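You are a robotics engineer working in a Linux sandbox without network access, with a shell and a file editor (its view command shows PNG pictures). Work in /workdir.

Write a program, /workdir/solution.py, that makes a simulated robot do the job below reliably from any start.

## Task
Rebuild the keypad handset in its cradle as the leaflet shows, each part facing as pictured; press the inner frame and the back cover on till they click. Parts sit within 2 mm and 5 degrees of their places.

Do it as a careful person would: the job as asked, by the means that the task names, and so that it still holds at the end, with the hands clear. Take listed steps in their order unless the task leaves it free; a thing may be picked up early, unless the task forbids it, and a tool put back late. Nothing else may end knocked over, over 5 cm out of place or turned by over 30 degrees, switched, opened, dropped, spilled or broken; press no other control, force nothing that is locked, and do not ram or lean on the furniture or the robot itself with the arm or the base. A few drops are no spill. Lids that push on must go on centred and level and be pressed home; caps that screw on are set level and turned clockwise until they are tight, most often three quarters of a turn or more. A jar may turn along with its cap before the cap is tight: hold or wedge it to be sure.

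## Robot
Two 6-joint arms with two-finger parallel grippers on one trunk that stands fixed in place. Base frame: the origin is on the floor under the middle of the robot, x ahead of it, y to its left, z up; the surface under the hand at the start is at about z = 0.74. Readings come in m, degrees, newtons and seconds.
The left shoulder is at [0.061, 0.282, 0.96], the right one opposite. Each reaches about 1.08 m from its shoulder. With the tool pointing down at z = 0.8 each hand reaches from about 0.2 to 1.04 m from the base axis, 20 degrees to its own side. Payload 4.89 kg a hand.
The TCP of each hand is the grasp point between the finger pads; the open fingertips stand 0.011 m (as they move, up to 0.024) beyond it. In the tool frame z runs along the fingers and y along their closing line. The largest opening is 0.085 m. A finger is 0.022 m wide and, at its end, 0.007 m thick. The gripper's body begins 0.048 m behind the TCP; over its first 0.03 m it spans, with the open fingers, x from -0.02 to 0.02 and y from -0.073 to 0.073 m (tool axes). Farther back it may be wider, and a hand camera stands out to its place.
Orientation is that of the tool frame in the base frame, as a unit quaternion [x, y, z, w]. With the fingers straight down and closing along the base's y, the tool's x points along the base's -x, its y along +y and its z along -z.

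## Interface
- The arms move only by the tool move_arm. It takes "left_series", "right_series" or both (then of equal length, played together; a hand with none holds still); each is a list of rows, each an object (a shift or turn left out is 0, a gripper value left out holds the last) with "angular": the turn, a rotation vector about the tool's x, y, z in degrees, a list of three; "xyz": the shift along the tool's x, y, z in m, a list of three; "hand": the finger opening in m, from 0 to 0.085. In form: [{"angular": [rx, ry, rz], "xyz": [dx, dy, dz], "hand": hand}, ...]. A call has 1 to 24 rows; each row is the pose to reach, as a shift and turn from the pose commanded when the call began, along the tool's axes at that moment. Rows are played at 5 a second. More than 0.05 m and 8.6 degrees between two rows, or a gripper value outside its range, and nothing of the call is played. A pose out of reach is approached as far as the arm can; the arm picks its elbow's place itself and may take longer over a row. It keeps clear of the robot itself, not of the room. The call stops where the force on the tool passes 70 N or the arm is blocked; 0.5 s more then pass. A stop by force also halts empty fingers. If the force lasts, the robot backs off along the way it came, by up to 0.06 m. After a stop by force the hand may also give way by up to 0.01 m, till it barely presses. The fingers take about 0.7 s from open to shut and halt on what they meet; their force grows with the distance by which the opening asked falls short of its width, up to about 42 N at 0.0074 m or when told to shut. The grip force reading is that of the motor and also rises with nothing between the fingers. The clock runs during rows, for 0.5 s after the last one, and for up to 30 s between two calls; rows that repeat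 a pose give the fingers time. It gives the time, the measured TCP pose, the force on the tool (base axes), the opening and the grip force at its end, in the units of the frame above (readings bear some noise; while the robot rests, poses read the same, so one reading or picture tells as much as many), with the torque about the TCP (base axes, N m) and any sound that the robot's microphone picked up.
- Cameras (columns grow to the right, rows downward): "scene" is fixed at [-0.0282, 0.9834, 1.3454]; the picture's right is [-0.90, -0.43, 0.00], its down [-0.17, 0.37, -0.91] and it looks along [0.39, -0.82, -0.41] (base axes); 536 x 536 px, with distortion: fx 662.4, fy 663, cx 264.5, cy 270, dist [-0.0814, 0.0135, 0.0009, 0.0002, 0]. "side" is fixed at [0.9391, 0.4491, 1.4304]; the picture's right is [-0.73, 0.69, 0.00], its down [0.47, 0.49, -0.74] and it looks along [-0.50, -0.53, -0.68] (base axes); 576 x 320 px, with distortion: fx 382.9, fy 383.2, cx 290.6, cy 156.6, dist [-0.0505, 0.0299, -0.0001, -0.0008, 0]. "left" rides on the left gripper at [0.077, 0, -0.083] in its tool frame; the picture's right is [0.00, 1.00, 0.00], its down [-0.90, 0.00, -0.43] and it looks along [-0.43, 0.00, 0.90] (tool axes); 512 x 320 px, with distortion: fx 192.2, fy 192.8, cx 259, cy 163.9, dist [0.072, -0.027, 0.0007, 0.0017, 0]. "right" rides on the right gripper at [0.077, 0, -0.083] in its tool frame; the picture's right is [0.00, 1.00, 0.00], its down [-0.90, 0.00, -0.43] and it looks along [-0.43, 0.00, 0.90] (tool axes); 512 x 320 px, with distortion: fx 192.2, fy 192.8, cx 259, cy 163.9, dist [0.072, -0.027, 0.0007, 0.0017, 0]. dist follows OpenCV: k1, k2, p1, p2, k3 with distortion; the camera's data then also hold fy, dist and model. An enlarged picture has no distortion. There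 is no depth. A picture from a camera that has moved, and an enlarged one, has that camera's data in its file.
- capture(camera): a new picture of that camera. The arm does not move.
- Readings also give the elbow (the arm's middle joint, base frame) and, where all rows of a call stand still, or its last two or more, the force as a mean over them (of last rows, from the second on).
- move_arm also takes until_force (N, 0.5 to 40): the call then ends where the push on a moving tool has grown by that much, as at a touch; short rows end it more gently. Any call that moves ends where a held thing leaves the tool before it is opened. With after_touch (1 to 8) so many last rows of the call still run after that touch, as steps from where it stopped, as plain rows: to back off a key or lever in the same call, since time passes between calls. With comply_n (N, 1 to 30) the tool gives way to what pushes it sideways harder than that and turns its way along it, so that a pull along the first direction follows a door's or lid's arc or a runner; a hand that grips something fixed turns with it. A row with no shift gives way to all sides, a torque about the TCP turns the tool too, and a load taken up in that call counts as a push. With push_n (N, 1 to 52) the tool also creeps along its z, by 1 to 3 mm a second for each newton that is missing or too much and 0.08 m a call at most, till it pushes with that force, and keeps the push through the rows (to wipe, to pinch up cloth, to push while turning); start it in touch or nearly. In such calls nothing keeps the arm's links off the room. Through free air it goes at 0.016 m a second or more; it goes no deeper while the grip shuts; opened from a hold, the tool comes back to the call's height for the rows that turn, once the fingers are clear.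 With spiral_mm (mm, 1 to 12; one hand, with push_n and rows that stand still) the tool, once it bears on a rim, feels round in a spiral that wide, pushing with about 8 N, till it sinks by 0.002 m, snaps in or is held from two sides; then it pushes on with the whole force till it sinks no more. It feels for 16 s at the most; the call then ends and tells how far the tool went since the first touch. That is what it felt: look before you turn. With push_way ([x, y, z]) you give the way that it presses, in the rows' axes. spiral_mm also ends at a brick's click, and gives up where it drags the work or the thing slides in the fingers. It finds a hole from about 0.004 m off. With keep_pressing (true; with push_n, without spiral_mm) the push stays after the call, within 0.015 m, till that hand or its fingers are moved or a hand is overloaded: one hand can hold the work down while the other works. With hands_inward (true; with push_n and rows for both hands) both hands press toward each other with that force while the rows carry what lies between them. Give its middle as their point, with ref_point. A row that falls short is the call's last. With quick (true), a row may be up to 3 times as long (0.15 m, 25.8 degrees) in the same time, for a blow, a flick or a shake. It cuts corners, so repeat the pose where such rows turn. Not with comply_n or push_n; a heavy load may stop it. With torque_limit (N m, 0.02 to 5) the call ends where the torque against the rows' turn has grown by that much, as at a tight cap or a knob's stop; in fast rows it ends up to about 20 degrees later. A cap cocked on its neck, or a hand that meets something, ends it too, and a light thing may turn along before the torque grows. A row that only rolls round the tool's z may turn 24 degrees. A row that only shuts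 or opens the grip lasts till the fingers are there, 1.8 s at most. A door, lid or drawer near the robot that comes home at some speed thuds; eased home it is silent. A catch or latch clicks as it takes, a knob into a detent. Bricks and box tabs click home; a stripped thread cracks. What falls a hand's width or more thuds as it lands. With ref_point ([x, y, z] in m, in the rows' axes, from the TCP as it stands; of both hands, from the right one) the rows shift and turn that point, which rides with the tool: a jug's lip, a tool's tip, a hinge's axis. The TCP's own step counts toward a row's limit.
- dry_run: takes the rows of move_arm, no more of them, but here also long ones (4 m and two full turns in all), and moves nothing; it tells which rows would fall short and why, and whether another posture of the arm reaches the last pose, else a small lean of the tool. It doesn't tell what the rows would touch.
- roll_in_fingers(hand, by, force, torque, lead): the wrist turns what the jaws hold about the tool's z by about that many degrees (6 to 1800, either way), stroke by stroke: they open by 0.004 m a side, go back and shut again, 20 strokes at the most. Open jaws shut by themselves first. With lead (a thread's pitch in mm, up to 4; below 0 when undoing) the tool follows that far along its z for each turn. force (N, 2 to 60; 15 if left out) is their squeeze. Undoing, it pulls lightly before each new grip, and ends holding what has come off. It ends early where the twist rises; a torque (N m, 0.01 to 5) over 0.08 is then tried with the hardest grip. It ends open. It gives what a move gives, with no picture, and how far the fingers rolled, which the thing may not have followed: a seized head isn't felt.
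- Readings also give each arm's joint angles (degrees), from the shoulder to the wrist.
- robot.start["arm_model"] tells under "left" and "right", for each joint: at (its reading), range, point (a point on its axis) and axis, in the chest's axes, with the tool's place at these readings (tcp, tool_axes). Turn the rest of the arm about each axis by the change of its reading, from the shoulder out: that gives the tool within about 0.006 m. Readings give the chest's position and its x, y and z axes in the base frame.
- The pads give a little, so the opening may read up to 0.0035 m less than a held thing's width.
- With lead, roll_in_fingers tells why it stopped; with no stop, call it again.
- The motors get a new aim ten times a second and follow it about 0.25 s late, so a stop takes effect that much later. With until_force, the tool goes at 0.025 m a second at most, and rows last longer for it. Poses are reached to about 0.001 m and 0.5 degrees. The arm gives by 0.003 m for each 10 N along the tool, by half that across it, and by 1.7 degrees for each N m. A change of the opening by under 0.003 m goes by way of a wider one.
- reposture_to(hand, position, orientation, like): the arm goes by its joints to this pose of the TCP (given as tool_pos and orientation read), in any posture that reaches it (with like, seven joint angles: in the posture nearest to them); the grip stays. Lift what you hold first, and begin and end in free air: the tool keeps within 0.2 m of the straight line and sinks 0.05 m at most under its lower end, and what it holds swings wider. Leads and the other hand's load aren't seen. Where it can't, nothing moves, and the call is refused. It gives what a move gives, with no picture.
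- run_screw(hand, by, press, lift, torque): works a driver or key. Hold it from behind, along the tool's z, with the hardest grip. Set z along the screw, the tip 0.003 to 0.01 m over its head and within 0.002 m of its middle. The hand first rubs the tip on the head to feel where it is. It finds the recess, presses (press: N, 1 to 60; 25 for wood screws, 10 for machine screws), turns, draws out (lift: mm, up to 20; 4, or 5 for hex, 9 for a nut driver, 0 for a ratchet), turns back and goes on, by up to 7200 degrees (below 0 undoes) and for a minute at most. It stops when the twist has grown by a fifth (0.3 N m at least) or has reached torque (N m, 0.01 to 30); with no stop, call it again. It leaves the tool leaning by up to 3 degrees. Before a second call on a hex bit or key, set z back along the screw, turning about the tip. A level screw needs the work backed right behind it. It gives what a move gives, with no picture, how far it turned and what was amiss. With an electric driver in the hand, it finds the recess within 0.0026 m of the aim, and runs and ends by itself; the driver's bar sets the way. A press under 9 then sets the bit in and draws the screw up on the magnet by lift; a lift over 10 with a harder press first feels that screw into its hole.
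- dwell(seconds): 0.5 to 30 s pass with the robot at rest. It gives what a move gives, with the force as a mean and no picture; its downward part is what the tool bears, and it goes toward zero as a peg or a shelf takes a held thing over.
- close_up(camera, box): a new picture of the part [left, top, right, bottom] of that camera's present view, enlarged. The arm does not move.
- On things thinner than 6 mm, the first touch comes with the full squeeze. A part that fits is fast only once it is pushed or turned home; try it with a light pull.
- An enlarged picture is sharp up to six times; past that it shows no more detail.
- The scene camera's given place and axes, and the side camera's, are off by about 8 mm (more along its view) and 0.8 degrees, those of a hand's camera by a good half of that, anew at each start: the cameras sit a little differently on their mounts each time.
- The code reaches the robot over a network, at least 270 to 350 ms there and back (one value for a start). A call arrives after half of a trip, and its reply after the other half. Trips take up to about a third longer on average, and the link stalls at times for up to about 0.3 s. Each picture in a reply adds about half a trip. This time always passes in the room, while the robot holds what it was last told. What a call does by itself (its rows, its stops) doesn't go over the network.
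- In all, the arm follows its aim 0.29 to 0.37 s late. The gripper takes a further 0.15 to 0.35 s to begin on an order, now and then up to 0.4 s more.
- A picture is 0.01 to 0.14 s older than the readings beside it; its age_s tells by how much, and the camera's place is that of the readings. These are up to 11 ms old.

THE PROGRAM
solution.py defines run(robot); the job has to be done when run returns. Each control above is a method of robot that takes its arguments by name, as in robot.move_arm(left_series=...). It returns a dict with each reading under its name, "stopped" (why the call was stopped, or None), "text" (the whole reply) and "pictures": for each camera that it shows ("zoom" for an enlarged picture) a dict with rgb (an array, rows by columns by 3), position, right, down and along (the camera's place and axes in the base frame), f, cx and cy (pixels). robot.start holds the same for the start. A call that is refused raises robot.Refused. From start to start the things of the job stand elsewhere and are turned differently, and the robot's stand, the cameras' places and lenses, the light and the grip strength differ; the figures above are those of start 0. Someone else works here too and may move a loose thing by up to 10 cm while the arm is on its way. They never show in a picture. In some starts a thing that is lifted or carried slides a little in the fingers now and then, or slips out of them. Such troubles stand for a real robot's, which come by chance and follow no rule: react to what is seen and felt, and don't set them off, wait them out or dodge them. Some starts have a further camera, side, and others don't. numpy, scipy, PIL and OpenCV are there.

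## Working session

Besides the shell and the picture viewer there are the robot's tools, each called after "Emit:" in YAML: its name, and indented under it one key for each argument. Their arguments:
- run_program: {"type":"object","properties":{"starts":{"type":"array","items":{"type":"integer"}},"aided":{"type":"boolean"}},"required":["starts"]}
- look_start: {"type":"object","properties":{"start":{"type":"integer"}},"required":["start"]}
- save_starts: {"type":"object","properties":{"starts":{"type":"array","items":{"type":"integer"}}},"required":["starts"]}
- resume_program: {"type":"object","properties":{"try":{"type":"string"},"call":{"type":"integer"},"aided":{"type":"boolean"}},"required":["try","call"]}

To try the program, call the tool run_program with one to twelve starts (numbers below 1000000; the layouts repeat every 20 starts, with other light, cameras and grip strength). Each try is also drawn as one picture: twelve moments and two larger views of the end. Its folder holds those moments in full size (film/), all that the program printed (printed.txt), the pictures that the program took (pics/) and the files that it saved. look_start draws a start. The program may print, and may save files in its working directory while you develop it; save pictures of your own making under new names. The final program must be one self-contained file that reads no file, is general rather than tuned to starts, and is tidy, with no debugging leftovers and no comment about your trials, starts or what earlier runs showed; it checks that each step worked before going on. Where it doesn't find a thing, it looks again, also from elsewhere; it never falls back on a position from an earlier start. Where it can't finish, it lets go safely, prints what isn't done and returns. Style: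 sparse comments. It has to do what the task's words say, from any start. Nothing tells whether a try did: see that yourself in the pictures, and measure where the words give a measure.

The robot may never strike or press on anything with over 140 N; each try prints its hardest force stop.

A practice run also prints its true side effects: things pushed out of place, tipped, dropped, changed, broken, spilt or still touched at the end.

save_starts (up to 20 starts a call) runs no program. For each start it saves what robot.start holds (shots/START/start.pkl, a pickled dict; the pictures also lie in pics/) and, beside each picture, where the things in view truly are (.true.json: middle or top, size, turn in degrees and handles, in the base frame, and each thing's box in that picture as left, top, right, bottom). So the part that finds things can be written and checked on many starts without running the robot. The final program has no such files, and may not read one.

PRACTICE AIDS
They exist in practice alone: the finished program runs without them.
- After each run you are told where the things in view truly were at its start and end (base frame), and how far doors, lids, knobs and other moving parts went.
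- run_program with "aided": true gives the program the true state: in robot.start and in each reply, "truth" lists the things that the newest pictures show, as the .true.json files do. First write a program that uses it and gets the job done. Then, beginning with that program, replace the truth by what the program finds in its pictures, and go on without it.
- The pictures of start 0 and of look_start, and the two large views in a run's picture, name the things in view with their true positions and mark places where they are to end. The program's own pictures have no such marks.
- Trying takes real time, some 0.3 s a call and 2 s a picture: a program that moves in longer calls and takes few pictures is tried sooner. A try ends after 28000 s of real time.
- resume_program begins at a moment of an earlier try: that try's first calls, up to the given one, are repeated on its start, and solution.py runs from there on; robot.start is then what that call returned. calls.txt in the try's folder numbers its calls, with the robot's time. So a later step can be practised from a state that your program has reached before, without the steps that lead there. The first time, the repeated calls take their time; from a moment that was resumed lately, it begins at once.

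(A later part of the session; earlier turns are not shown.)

View /tmp/m.png

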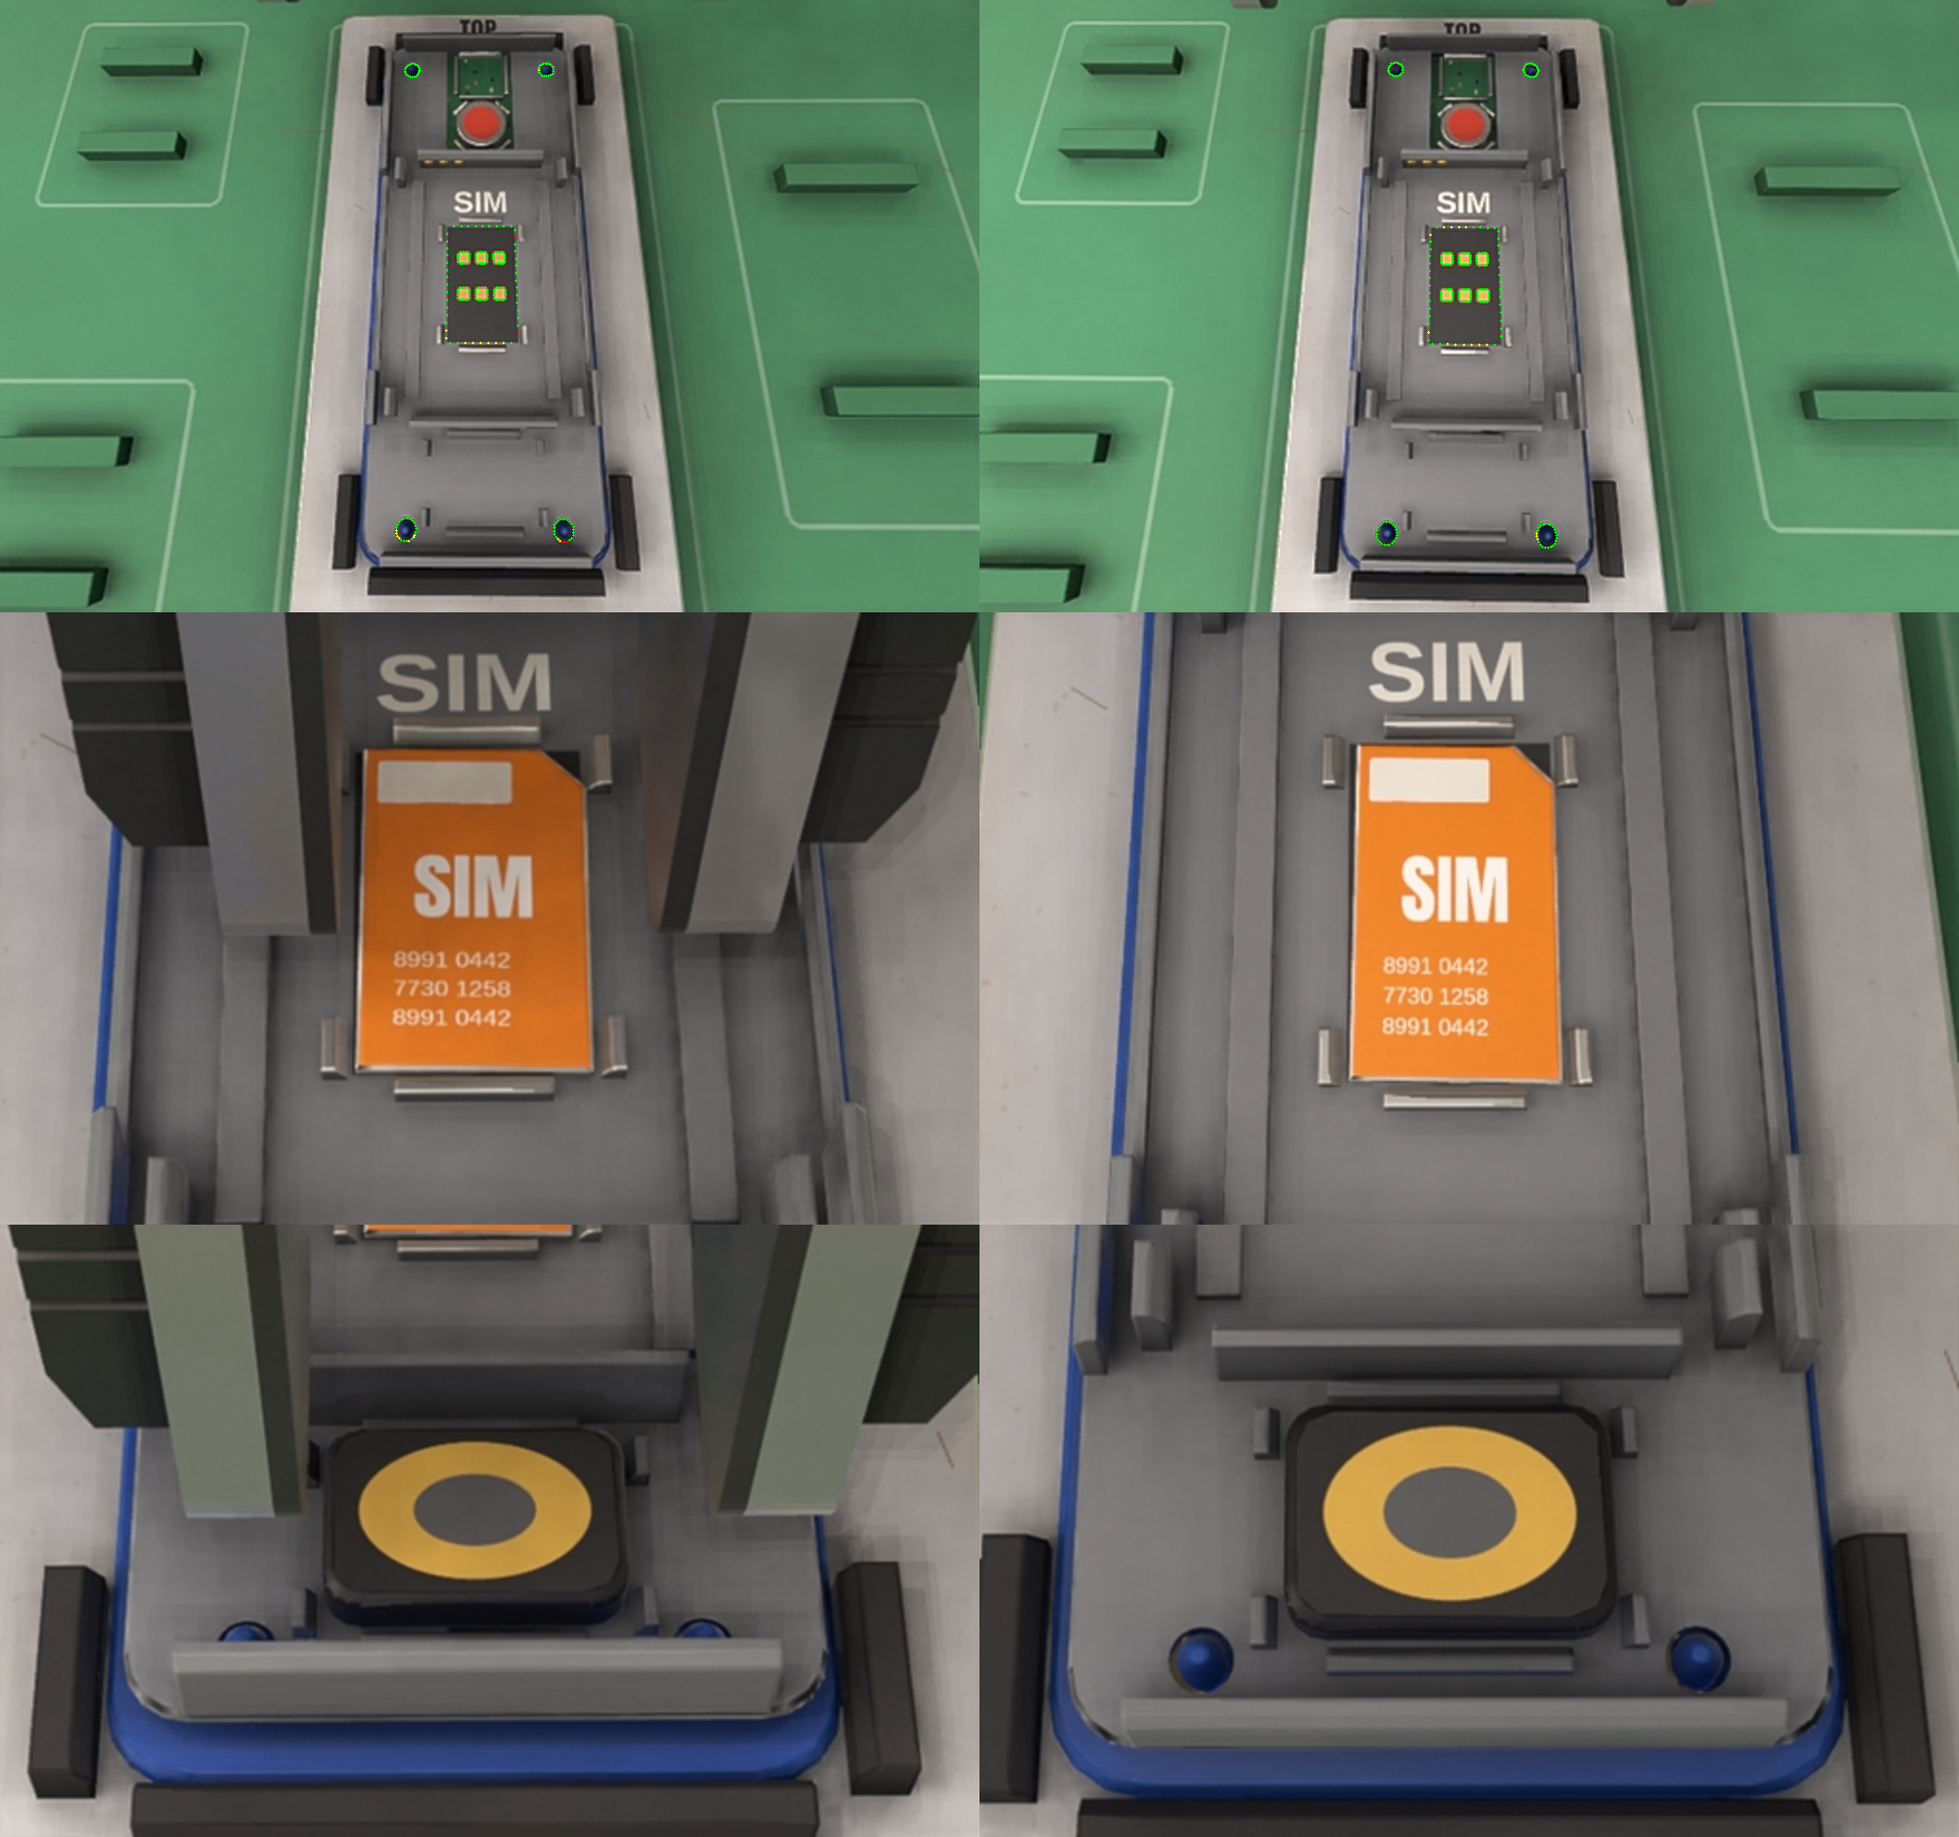

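```bash
cd /workdir; cat dev/build.sh; wc -l dev/*.py; cat dev/vision.py
```

```text
cd /workdir; cat dev/vision.py dev/arm.py dev/job.py dev/debug.py > solution.py; python3 -m py_compile solution.py
  141 dev/arm.py
   81 dev/base.py
   33 dev/cal0.py
   53 dev/debug.py
   48 dev/e1.py
   29 dev/e2.py
   27 dev/geo.py
  219 dev/job.py
   14 dev/mont.py
   20 dev/ov.py
   14 dev/stitch.py
   12 dev/t1.py
   10 dev/t2.py
   30 dev/t3.py
   19 dev/t4.py
  319 dev/vision.py
 1069 total
"""Rebuilds the keypad handset in its cradle. Lengths are in mm, angles in degrees."""
import cv2
import numpy as np
from scipy.ndimage import gaussian_filter1d
from scipy.optimize import least_squares
from scipy.spatial.transform import Rotation


# ---------------------------------------------------------------- geometry

class Pose:
    def __init__(self, p=(0, 0, 0), R=np.eye(3)):
        self.p, self.R = np.array(p, float), np.array(R, float)

    def __mul__(self, other):
        return Pose(self.R @ other.p + self.p, self.R @ other.R)

    def __call__(self, points):
        return np.asarray(points, float) @ self.R.T + self.p

    def inv(self):
        return Pose(-self.R.T @ self.p, self.R.T)

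    def moved(self, x=0.0, y=0.0, z=0.0):
        return Pose(self.p + (x, y, z), self.R)

    @property
    def yaw(self):
        return np.degrees(np.arctan2(self.R[1, 0] - self.R[0, 1], self.R[0, 0] + self.R[1, 1]))

    @property
    def tilt(self):
        return np.degrees(np.arccos(np.clip(self.R[2, 2], -1, 1)))

    @property
    def turn(self):
        return Rotation.from_matrix(self.R).as_rotvec(degrees=True)


def pose(x=0.0, y=0.0, z=0.0, rx=0.0, ry=0.0, rz=0.0):
    return Pose((x, y, z), Rotation.from_rotvec((rx, ry, rz), degrees=True).as_matrix())


def wrap(angle, period=360.0):
    return (angle + period / 2) % period - period / 2


def norm(v):
    return float(np.linalg.norm(v))


# ---------------------------------------------------------------- the parts
# A part's frame has x toward the handset's top, y to the left, and z up from its underside.

MAT, BLUE, DARK, GOLD = (95, 160, 115), (62, 98, 185), (58, 58, 58), (240, 195, 100)
WHITE, ORANGE, RED, GREY = (235, 232, 220), (235, 145, 60), (228, 85, 72), (130, 130, 130)


def box(x, y, lx, ly, corner=0.0):
    a, b = lx / 2, ly / 2
    ring = [(a, b - corner), (a - corner, b), (corner - a, b), (-a, b - corner)]
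    return np.array(ring + [(-u, -v) for u, v in ring]) + (x, y)


def oval(x, y, rx, ry=None):
    t = np.linspace(0, 2 * np.pi, 48, endpoint=False)
    return np.stack([x + rx * np.cos(t), y + (ry or rx) * np.sin(t)], 1)


class Part:
    """Coloured patches (outline, height, colour, sharp); the first is the part's own outline."""

    def __init__(self, name, size, patches, period=360, rim=None):
        self.name, self.size, self.patches, self.period = name, np.array(size, float), patches, period
        self.face = patches[0][1]
        self.radius = norm(self.size[:2]) / 2
        self.rim = rim
        self._sample_edges()

    def paint(self, scale, yaw=0.0, margin=2.0):
        turn = pose(rz=yaw).R[:2, :2]
        half = np.ceil((np.abs(self.patches[0][0] @ turn.T).max(0) + margin) * scale).astype(int)
        rows, cols = 2 * half + 1
        fine = 4
        image = np.full((rows * fine, cols * fine, 3), MAT, np.uint8)
        mask = np.zeros(image.shape[:2], np.uint8)
        for outline, _, colour, _ in self.patches:
            corners = (outline @ turn.T * scale + half + 0.5) * fine - 0.5
            corners = [np.round(corners[:, ::-1] * 16).astype(np.int32)]
            cv2.fillPoly(image, corners, colour, shift=4)
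            cv2.fillPoly(mask, corners, 255, shift=4)
        shrink = lambda a: cv2.resize(a, (cols, rows), interpolation=cv2.INTER_AREA).astype(np.float32)
        return shrink(image), shrink(mask) / 255, half

    def _sample_edges(self):
        image, _, half = self.paint(8)
        colour_at = lambda q: image[tuple(np.round(q * 8 + half).astype(int).T)]
        found = []
        for index, (outline, z, _, sharp) in enumerate(self.patches):
            if not sharp:
                continue
            closed = np.vstack([outline, outline[:1]])
            way = np.r_[0, np.cumsum(np.linalg.norm(np.diff(closed, axis=0), axis=1))]
            at = lambda s: np.stack([np.interp(s % way[-1], way, closed[:, k]) for k in (0, 1)], 1)
            s = np.arange(0.1, way[-1], np.clip(way[-1] / 50, 0.5, 2.0))
            q, before, after = at(s), at(s - 0.35), at(s + 0.35)
            tangent = (after - before) / np.linalg.norm(after - before, axis=1)[:, None]
            normal = tangent[:, ::-1] * (1, -1)
            step = colour_at(q - 0.35 * normal) - colour_at(q + 0.35 * normal)
            keep = (np.linalg.norm(before + after - 2 * q, axis=1) < 0.15) & (np.linalg.norm(step, axis=1) > 30)
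            found.append(np.c_[q, np.full(len(q), z), normal, np.zeros(len(q)), step, np.full(len(q), index)][keep])
        found = np.vstack(found)
        self.points, self.normals, self.steps, self.owner = found[:, :3], found[:, 3:6], found[:, 6:9], found[:, 9]

    def edges_from(self, eye):
        """Edge points as seen from eye, and which are clear: a wall shows its foot or its top, or mirrors."""
        points, clear = self.points.copy(), np.ones(len(self.points), bool)
        if self.rim:
            own = self.owner == 0
            facing = np.einsum('ij,ij->i', eye - points, self.normals)[own] / abs(eye[2])
            points[own, 2] = np.where(facing > 0, *self.rim)
            clear[own] = (facing < 0.02) | (facing > 0.3) | (self.face < 10)
        return points, clear


SHELL = Part('front shell', (116, 50, 9), [
    (box(0, 0, 116, 50, 3), 2.0, BLUE, False), (box(19.55, 0, 38.8, 32.9, 0.2), 2.0, DARK, True),
    (box(48.5, 0, 1.8, 10), 2.0, DARK, False)] + [
    (box(-10.1 - 7.9 * i, y, 6.8, 11, 0.3), 2.0, DARK, True) for i in range(5) for y in (-12, 0, 12)])
EARPIECE = Part('earpiece', (8, 15, 2.6), [
    (box(0, 0, 8, 15, 1.3), 2.6, DARK, False), (box(0, 0, 5.2, 7.6, 0.4), 2.6, (195, 195, 192), True)] + [
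    (box(0, y, 3.3, 1.65), 2.6, GOLD, True) for y in (-5.8, 5.8)], period=180)
DISPLAY = Part('display', (44, 36, 2.8), [
    (box(0, 0, 44, 36, 0.5), 2.8, (208, 206, 200), True), (box(-15.5, 0, 11.9, 22), 2.8, ORANGE, True),
    (box(-12.55, 0, 2.7, 17.1), 2.8, (230, 190, 100), False), (box(3, 0, 6.4, 18.2), 2.8, (250, 250, 248), True),
    (box(3.2, 0, 4.6, 15.6), 2.8, (150, 150, 148), False), (box(12.5, 0, 4, 20.5), 2.8, (155, 154, 150), False)],
    rim=(0.3, 2.4))
KEYPAD = Part('keypad', (42, 38, 2.8), [
    (box(0, 0, 42, 38, 1.5), 2.8, WHITE, False), (box(15.1, 13, 5.9, 8.4, 0.5), 2.8, (80, 175, 100), True),
    (box(15.1, -13, 5.9, 8.4, 0.5), 2.8, RED, True), (oval(15.2, 0, 5.1, 6.5), 2.8, GREY, False),
    (oval(15.2, 0, 4.4, 5.8), 2.8, WHITE, True)] + [
    (oval(5.2 - 7.27 * i, y, 1.15), 2.8, (115, 115, 115), True) for i in range(4) for y in (-12, 0, 12)])
PINS = [(49, 17), (49, -17), (-51, 15), (-51, -15)]
BOARD = Part('main board', (108.4, 44, 1.2), [
    (box(0.15, 0, 108.4, 44, 1.5), 1.2, (62, 135, 82), False), (box(7.7, 0, 19.7, 31.7, 0.3), 1.2, WHITE, True),
    (box(-14.6, 5.65, 18.6, 20.3, 0.3), 1.2, WHITE, True), (box(-12.4, -11.95, 9.9, 9.7), 1.2, DARK, True),
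    (box(-50.35, 0, 7.4, 10.6), 1.2, WHITE, True)] + [
    (oval(x, y, 3.15), 1.2, GOLD, True) for x, y in PINS] + [
    (oval(x, y, 1.9), 1.2, (45, 85, 60), False) for x, y in PINS])
MOTOR = Part('vibration motor', (12, 12, 3.2), [
    (oval(0, 0, 6), 3.2, (205, 205, 200), False), (oval(0, 0, 4.45), 3.2, RED, True)], period=0)
CAMERA = Part('camera', (10, 10, 6.7), [
    (box(0, 0, 10, 10, 0.5), 4.7, (45, 45, 45), True), (oval(0, 0, 2.65), 6.6, (140, 135, 130), True),
    (oval(0, 0, 2.0), 6.6, (35, 35, 35), False)], period=90, rim=(0.2, 4.4))
FRAME = Part('inner frame', (112, 46, 8), [
    (box(0, 0, 112, 46, 2.5), 1.0, GREY, False), (box(39.8, 0, 28.8, 16.2), 1.0, (55, 115, 75), False),
    (box(-4.35, 0, 25.2, 15.3), 1.0, (68, 68, 70), True), (box(14.2, 0, 4.8, 12), 1.0, (175, 175, 170), False)] + [
    (box(x, y, 2.6, 2.5), 1.0, GOLD, True) for x in (1.1, -6.8) for y in (-3.95, 0, 3.95)] + [
    (oval(x, y, 1.9), 1.0, (50, 95, 65), True) for x, y in PINS])
SPEAKER = Part('loudspeaker', (14, 20, 3.6), [
    (box(0, 0, 14, 20, 1.5), 3.6, DARK, False), (oval(0, 0, 5.36, 7.65), 3.6, (220, 178, 85), True),
    (oval(0, 0, 2.8, 4.0), 3.6, (110, 110, 110), True)], period=180)
SIM = Part('SIM card', (25, 15, 0.8), [
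    (np.array([(12.5, -4.5), (12.5, 7.5), (-12.5, 7.5), (-12.5, -7.5), (9.5, -7.5)]), 0.8, (250, 155, 65), True),
    (box(9.6, 2.05, 3.4, 8.9, 0.2), 0.8, (250, 248, 245), True), (box(1.2, 0.1, 5, 7.6), 0.8, (252, 215, 180), False)])
BATTERY = Part('battery', (53, 34, 5), [
    (box(0, 0, 53, 34, 0.8), 5.0, DARK, False), (box(-2.3, 0, 47.4, 32.6, 0.4), 5.0, (220, 182, 50), True)] + [
    (box(24.05, y, 2.5, 2.5, 0.2), 5.0, GOLD, True) for y in (12.2, 8.65, 5.1)] + [
    (box(17, -10.4, 5.6, 2.2), 5.0, DARK, True)])
COVER = Part('back cover', (116, 50, 14), [
    (box(0, 0, 116, 50, 3.5), 14.0, BLUE, True), (oval(47.6, 0, 4.62), 14.1, (190, 190, 190), True),
    (oval(47.6, 0, 3.58), 14.1, (30, 40, 45), True), (box(5, 0, 3.6, 22), 14.0, (130, 150, 205), False),
    (box(-43.4, 0, 8.2, 17), 14.0, (58, 84, 150), False)], rim=(0.0, 13.2))


# ---------------------------------------------------------------- seeing

class View:
    """A picture, the pose of the camera that took it, and its lens."""

    def __init__(self, picture, eye):
        self.rgb, self.eye = picture['rgb'].astype(np.float32), eye
        self.f = np.array([picture['f'], picture.get('fy', picture['f'])])
        self.centre = np.array([picture['cx'], picture['cy']])
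        self.dist = picture.get('dist')

    def project(self, points, eye=None):
        q = (eye or self.eye).inv()(points)
        uv = q[..., :2] / np.maximum(q[..., 2:], 1.0)
        if self.dist is not None:
            k1, k2, p1, p2, k3 = self.dist
            x, y = uv[..., 0], uv[..., 1]
            r2 = np.minimum(x * x + y * y, 3.0)
            k = 1 + r2 * (k1 + r2 * (k2 + r2 * k3))
            uv = np.stack([x * k + 2 * p1 * x * y + p2 * (r2 + 2 * x * x),
                           y * k + 2 * p2 * x * y + p1 * (r2 + 2 * y * y)], -1)
        return uv * self.f + self.centre

    def sample(self, points):
        uv = self.project(points).astype(np.float32)
        rows, cols = self.rgb.shape[:2]
        inside = (uv[..., 0] > 0) & (uv[..., 0] < cols - 1) & (uv[..., 1] > 0) & (uv[..., 1] < rows - 1)
        return cv2.remap(self.rgb, uv[..., 0], uv[..., 1], cv2.INTER_LINEAR, borderMode=cv2.BORDER_REPLICATE), inside

    def plan(self, plane, half, scale):
        """The picture laid onto a plane; rows run along its x and columns along its y."""
        u, v = (np.arange(-round(h * scale), round(h * scale) + 1) / scale for h in half)
        u, v = np.meshgrid(u, v, indexing='ij')
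        return self.sample(plane(np.stack([u, v, 0 * u], -1)))


def find_edges(part, place, view, reach):
    """For each edge point in view, the nearest strong step of the right colours across it."""
    points, seen = part.edges_from(place.inv()(view.eye.p))
    tangents = np.cross((0, 0, 1), part.normals)
    pixel = norm(view.eye.p - place.p) / view.f[0]
    gap = max(0.05, pixel / 3)
    blur = max(0.1, 0.8 * pixel)
    across = np.arange(-round((reach + 2 * blur) / gap), round((reach + 2 * blur) / gap) + 1) * gap
    profile = 0.0
    for along in (-0.2, 0.0, 0.2):
        line = (points + along * tangents)[:, None] + across[:, None] * part.normals[:, None]
        colours, inside = view.sample(place(line))
        profile, seen = profile + colours / 3, seen & inside[:, len(across) // 2]
    signal = np.einsum('ijk,ik->ij', profile, part.steps) / (part.steps ** 2).sum(1)[:, None]
    slope = -gaussian_filter1d(signal, blur / gap, axis=1, order=1, mode='nearest') * 3.5 * blur / gap
    peaks = (slope[:, 1:-1] >= slope[:, :-2]) & (slope[:, 1:-1] > slope[:, 2:]) & (np.abs(across[1:-1]) <= reach)
    merit = np.where(peaks, np.minimum(slope[:, 1:-1], 0.9) * (1 - 0.4 * (across[1:-1] / reach) ** 2), 0)
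    best, rows = merit.argmax(1) + 1, np.arange(len(points))
    a, b, c = slope[rows, best - 1], slope[rows, best], slope[rows, best + 1]
    offset = across[best] + gap * np.clip((a - c) / np.minimum(2 * (a - 2 * b + c), -1e-9), -1, 1)
    hit = seen & (merit.max(1) > 0.18)
    at = points + offset[:, None] * part.normals
    uv = view.project(place(at))
    run = view.project(place(at + 0.1 * tangents)) - uv
    normal = run[:, ::-1] * (1, -1) / np.linalg.norm(run, axis=1)[:, None] * pixel
    return points[hit], uv[hit], normal[hit], seen, hit, offset


def misfit(view, edges, place, eye=None):
    points, uv, normal = edges[:3]
    return np.einsum('ij,ij->i', view.project(place(points), eye) - uv, normal)


LEVEL = (30, 30, 0.001, 0.001, 0.001, 30)
FLAT = (30, 30, 10, 0.001, 0.001, 30)
FREE = (30, 30, 10, 10, 10, 30)


def fit(part, guess, views, freedom=LEVEL, reach=2.0):
    """Refines a pose on the part's edges. Gives it with the share of the edges in view that agree."""
    freedom = np.array(freedom, float)
    if not part.period:
        freedom[5] = 0.001
    x = np.zeros(6)
    for span in (reach, reach / 2, 0.6, 0.4):
        edges = [find_edges(part, guess * pose(*x), view, span) for view in views]
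        if sum(len(e[0]) for e in edges) < 8:
            return guess, 0.0

        def errors(y):
            place = guess * pose(*y)
            off = np.concatenate([misfit(v, e, place) for v, e in zip(views, edges)]) / (span / 4)
            return np.r_[off / (1 + off ** 2) ** 0.35, 2 * y / freedom]

        x = least_squares(errors, x, x_scale=np.minimum(freedom, 1), max_nfev=20).x
    place = guess * pose(*x)
    agree = [(np.abs(misfit(v, e, place)) < 0.25).sum() / max(e[3].sum(), 0.3 * len(part.points))
             for v, e in zip(views, edges)]
    return place, float(np.mean(agree))


def match(part, view, plane, half, yaws=None, count=1, scale=None):
    """The best places of the part's face in a plane, as (likeness, pose), by template search."""
    scale = scale or float(np.clip(24 / part.radius, 0.6, 2.5))
    if yaws is None:
        yaws = np.arange(0, part.period or 1, np.clip(200 / part.radius, 4, 15))
    sharp = max(1, round(view.f[0] / norm(view.eye.p - plane.p) / scale))
    rows, cols = (2 * round((h + part.radius + 3) * scale) + 1 for h in half)
    image, _ = view.plan(plane, ((rows * sharp - 1) / 2 / sharp / scale, (cols * sharp - 1) / 2 / sharp / scale),
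                         scale * sharp)
    image = cv2.resize(image, (cols, rows), interpolation=cv2.INTER_AREA)
    image = tones(image)
    best, angle = np.full((rows, cols), -1.0), np.zeros((rows, cols))
    for yaw in yaws:
        template, mask, (r, c) = part.paint(scale, yaw)
        template = tones(cv2.GaussianBlur(template, (0, 0), 0.6))
        weight = np.maximum(mask, 0.35 * cv2.dilate(mask, np.ones((3, 3)), iterations=max(1, round(1.5 * scale))))
        score = np.full((rows, cols), -1.0)
        score[r:rows - r, c:cols - c] = likeness(image, template, weight)
        angle[score > best] = yaw
        best = np.maximum(best, score)
    found = []
    for _ in range(count):
        r, c = np.unravel_index(best.argmax(), best.shape)
        where = plane * pose((r - rows // 2) / scale, (c - cols // 2) / scale, -part.face, rz=angle[r, c])
        found.append((float(best[r, c]), where))
        cv2.circle(best, (int(c), int(r)), round(part.size[:2].min() * scale * 0.7), -1.0, -1)
    return found


def tones(rgb):
    """Log brightness and two colour differences, which light and shade change little."""
    r, g, b = np.moveaxis(np.log(rgb + 25), -1, 0)
    return np.stack([(r + g + b) / 4, r - g, b - g], -1).astype(np.float32)


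def likeness(image, template, weight):
    """1 for a perfect match. A change of brightness or colour cast over the whole patch costs little."""
    total = weight.sum()
    slide = lambda a, b: cv2.matchTemplate(np.ascontiguousarray(a), np.ascontiguousarray(b), cv2.TM_CCORR) / total
    mean = (template * weight[..., None]).sum((0, 1)) / total
    centred = template - mean
    spread = ((centred ** 2).sum(-1) * weight).sum() / total
    means = np.stack([slide(image[..., k], weight) for k in range(3)], -1)
    variance = slide((image ** 2).sum(-1), weight) - (means ** 2).sum(-1)
    error = variance + spread - 2 * slide(image, centred * weight[..., None])
    error += ((means - mean) ** 2 * (0.25, 0.6, 0.6)).sum(-1)
    return 1 - error / (variance + spread + 0.01)
```

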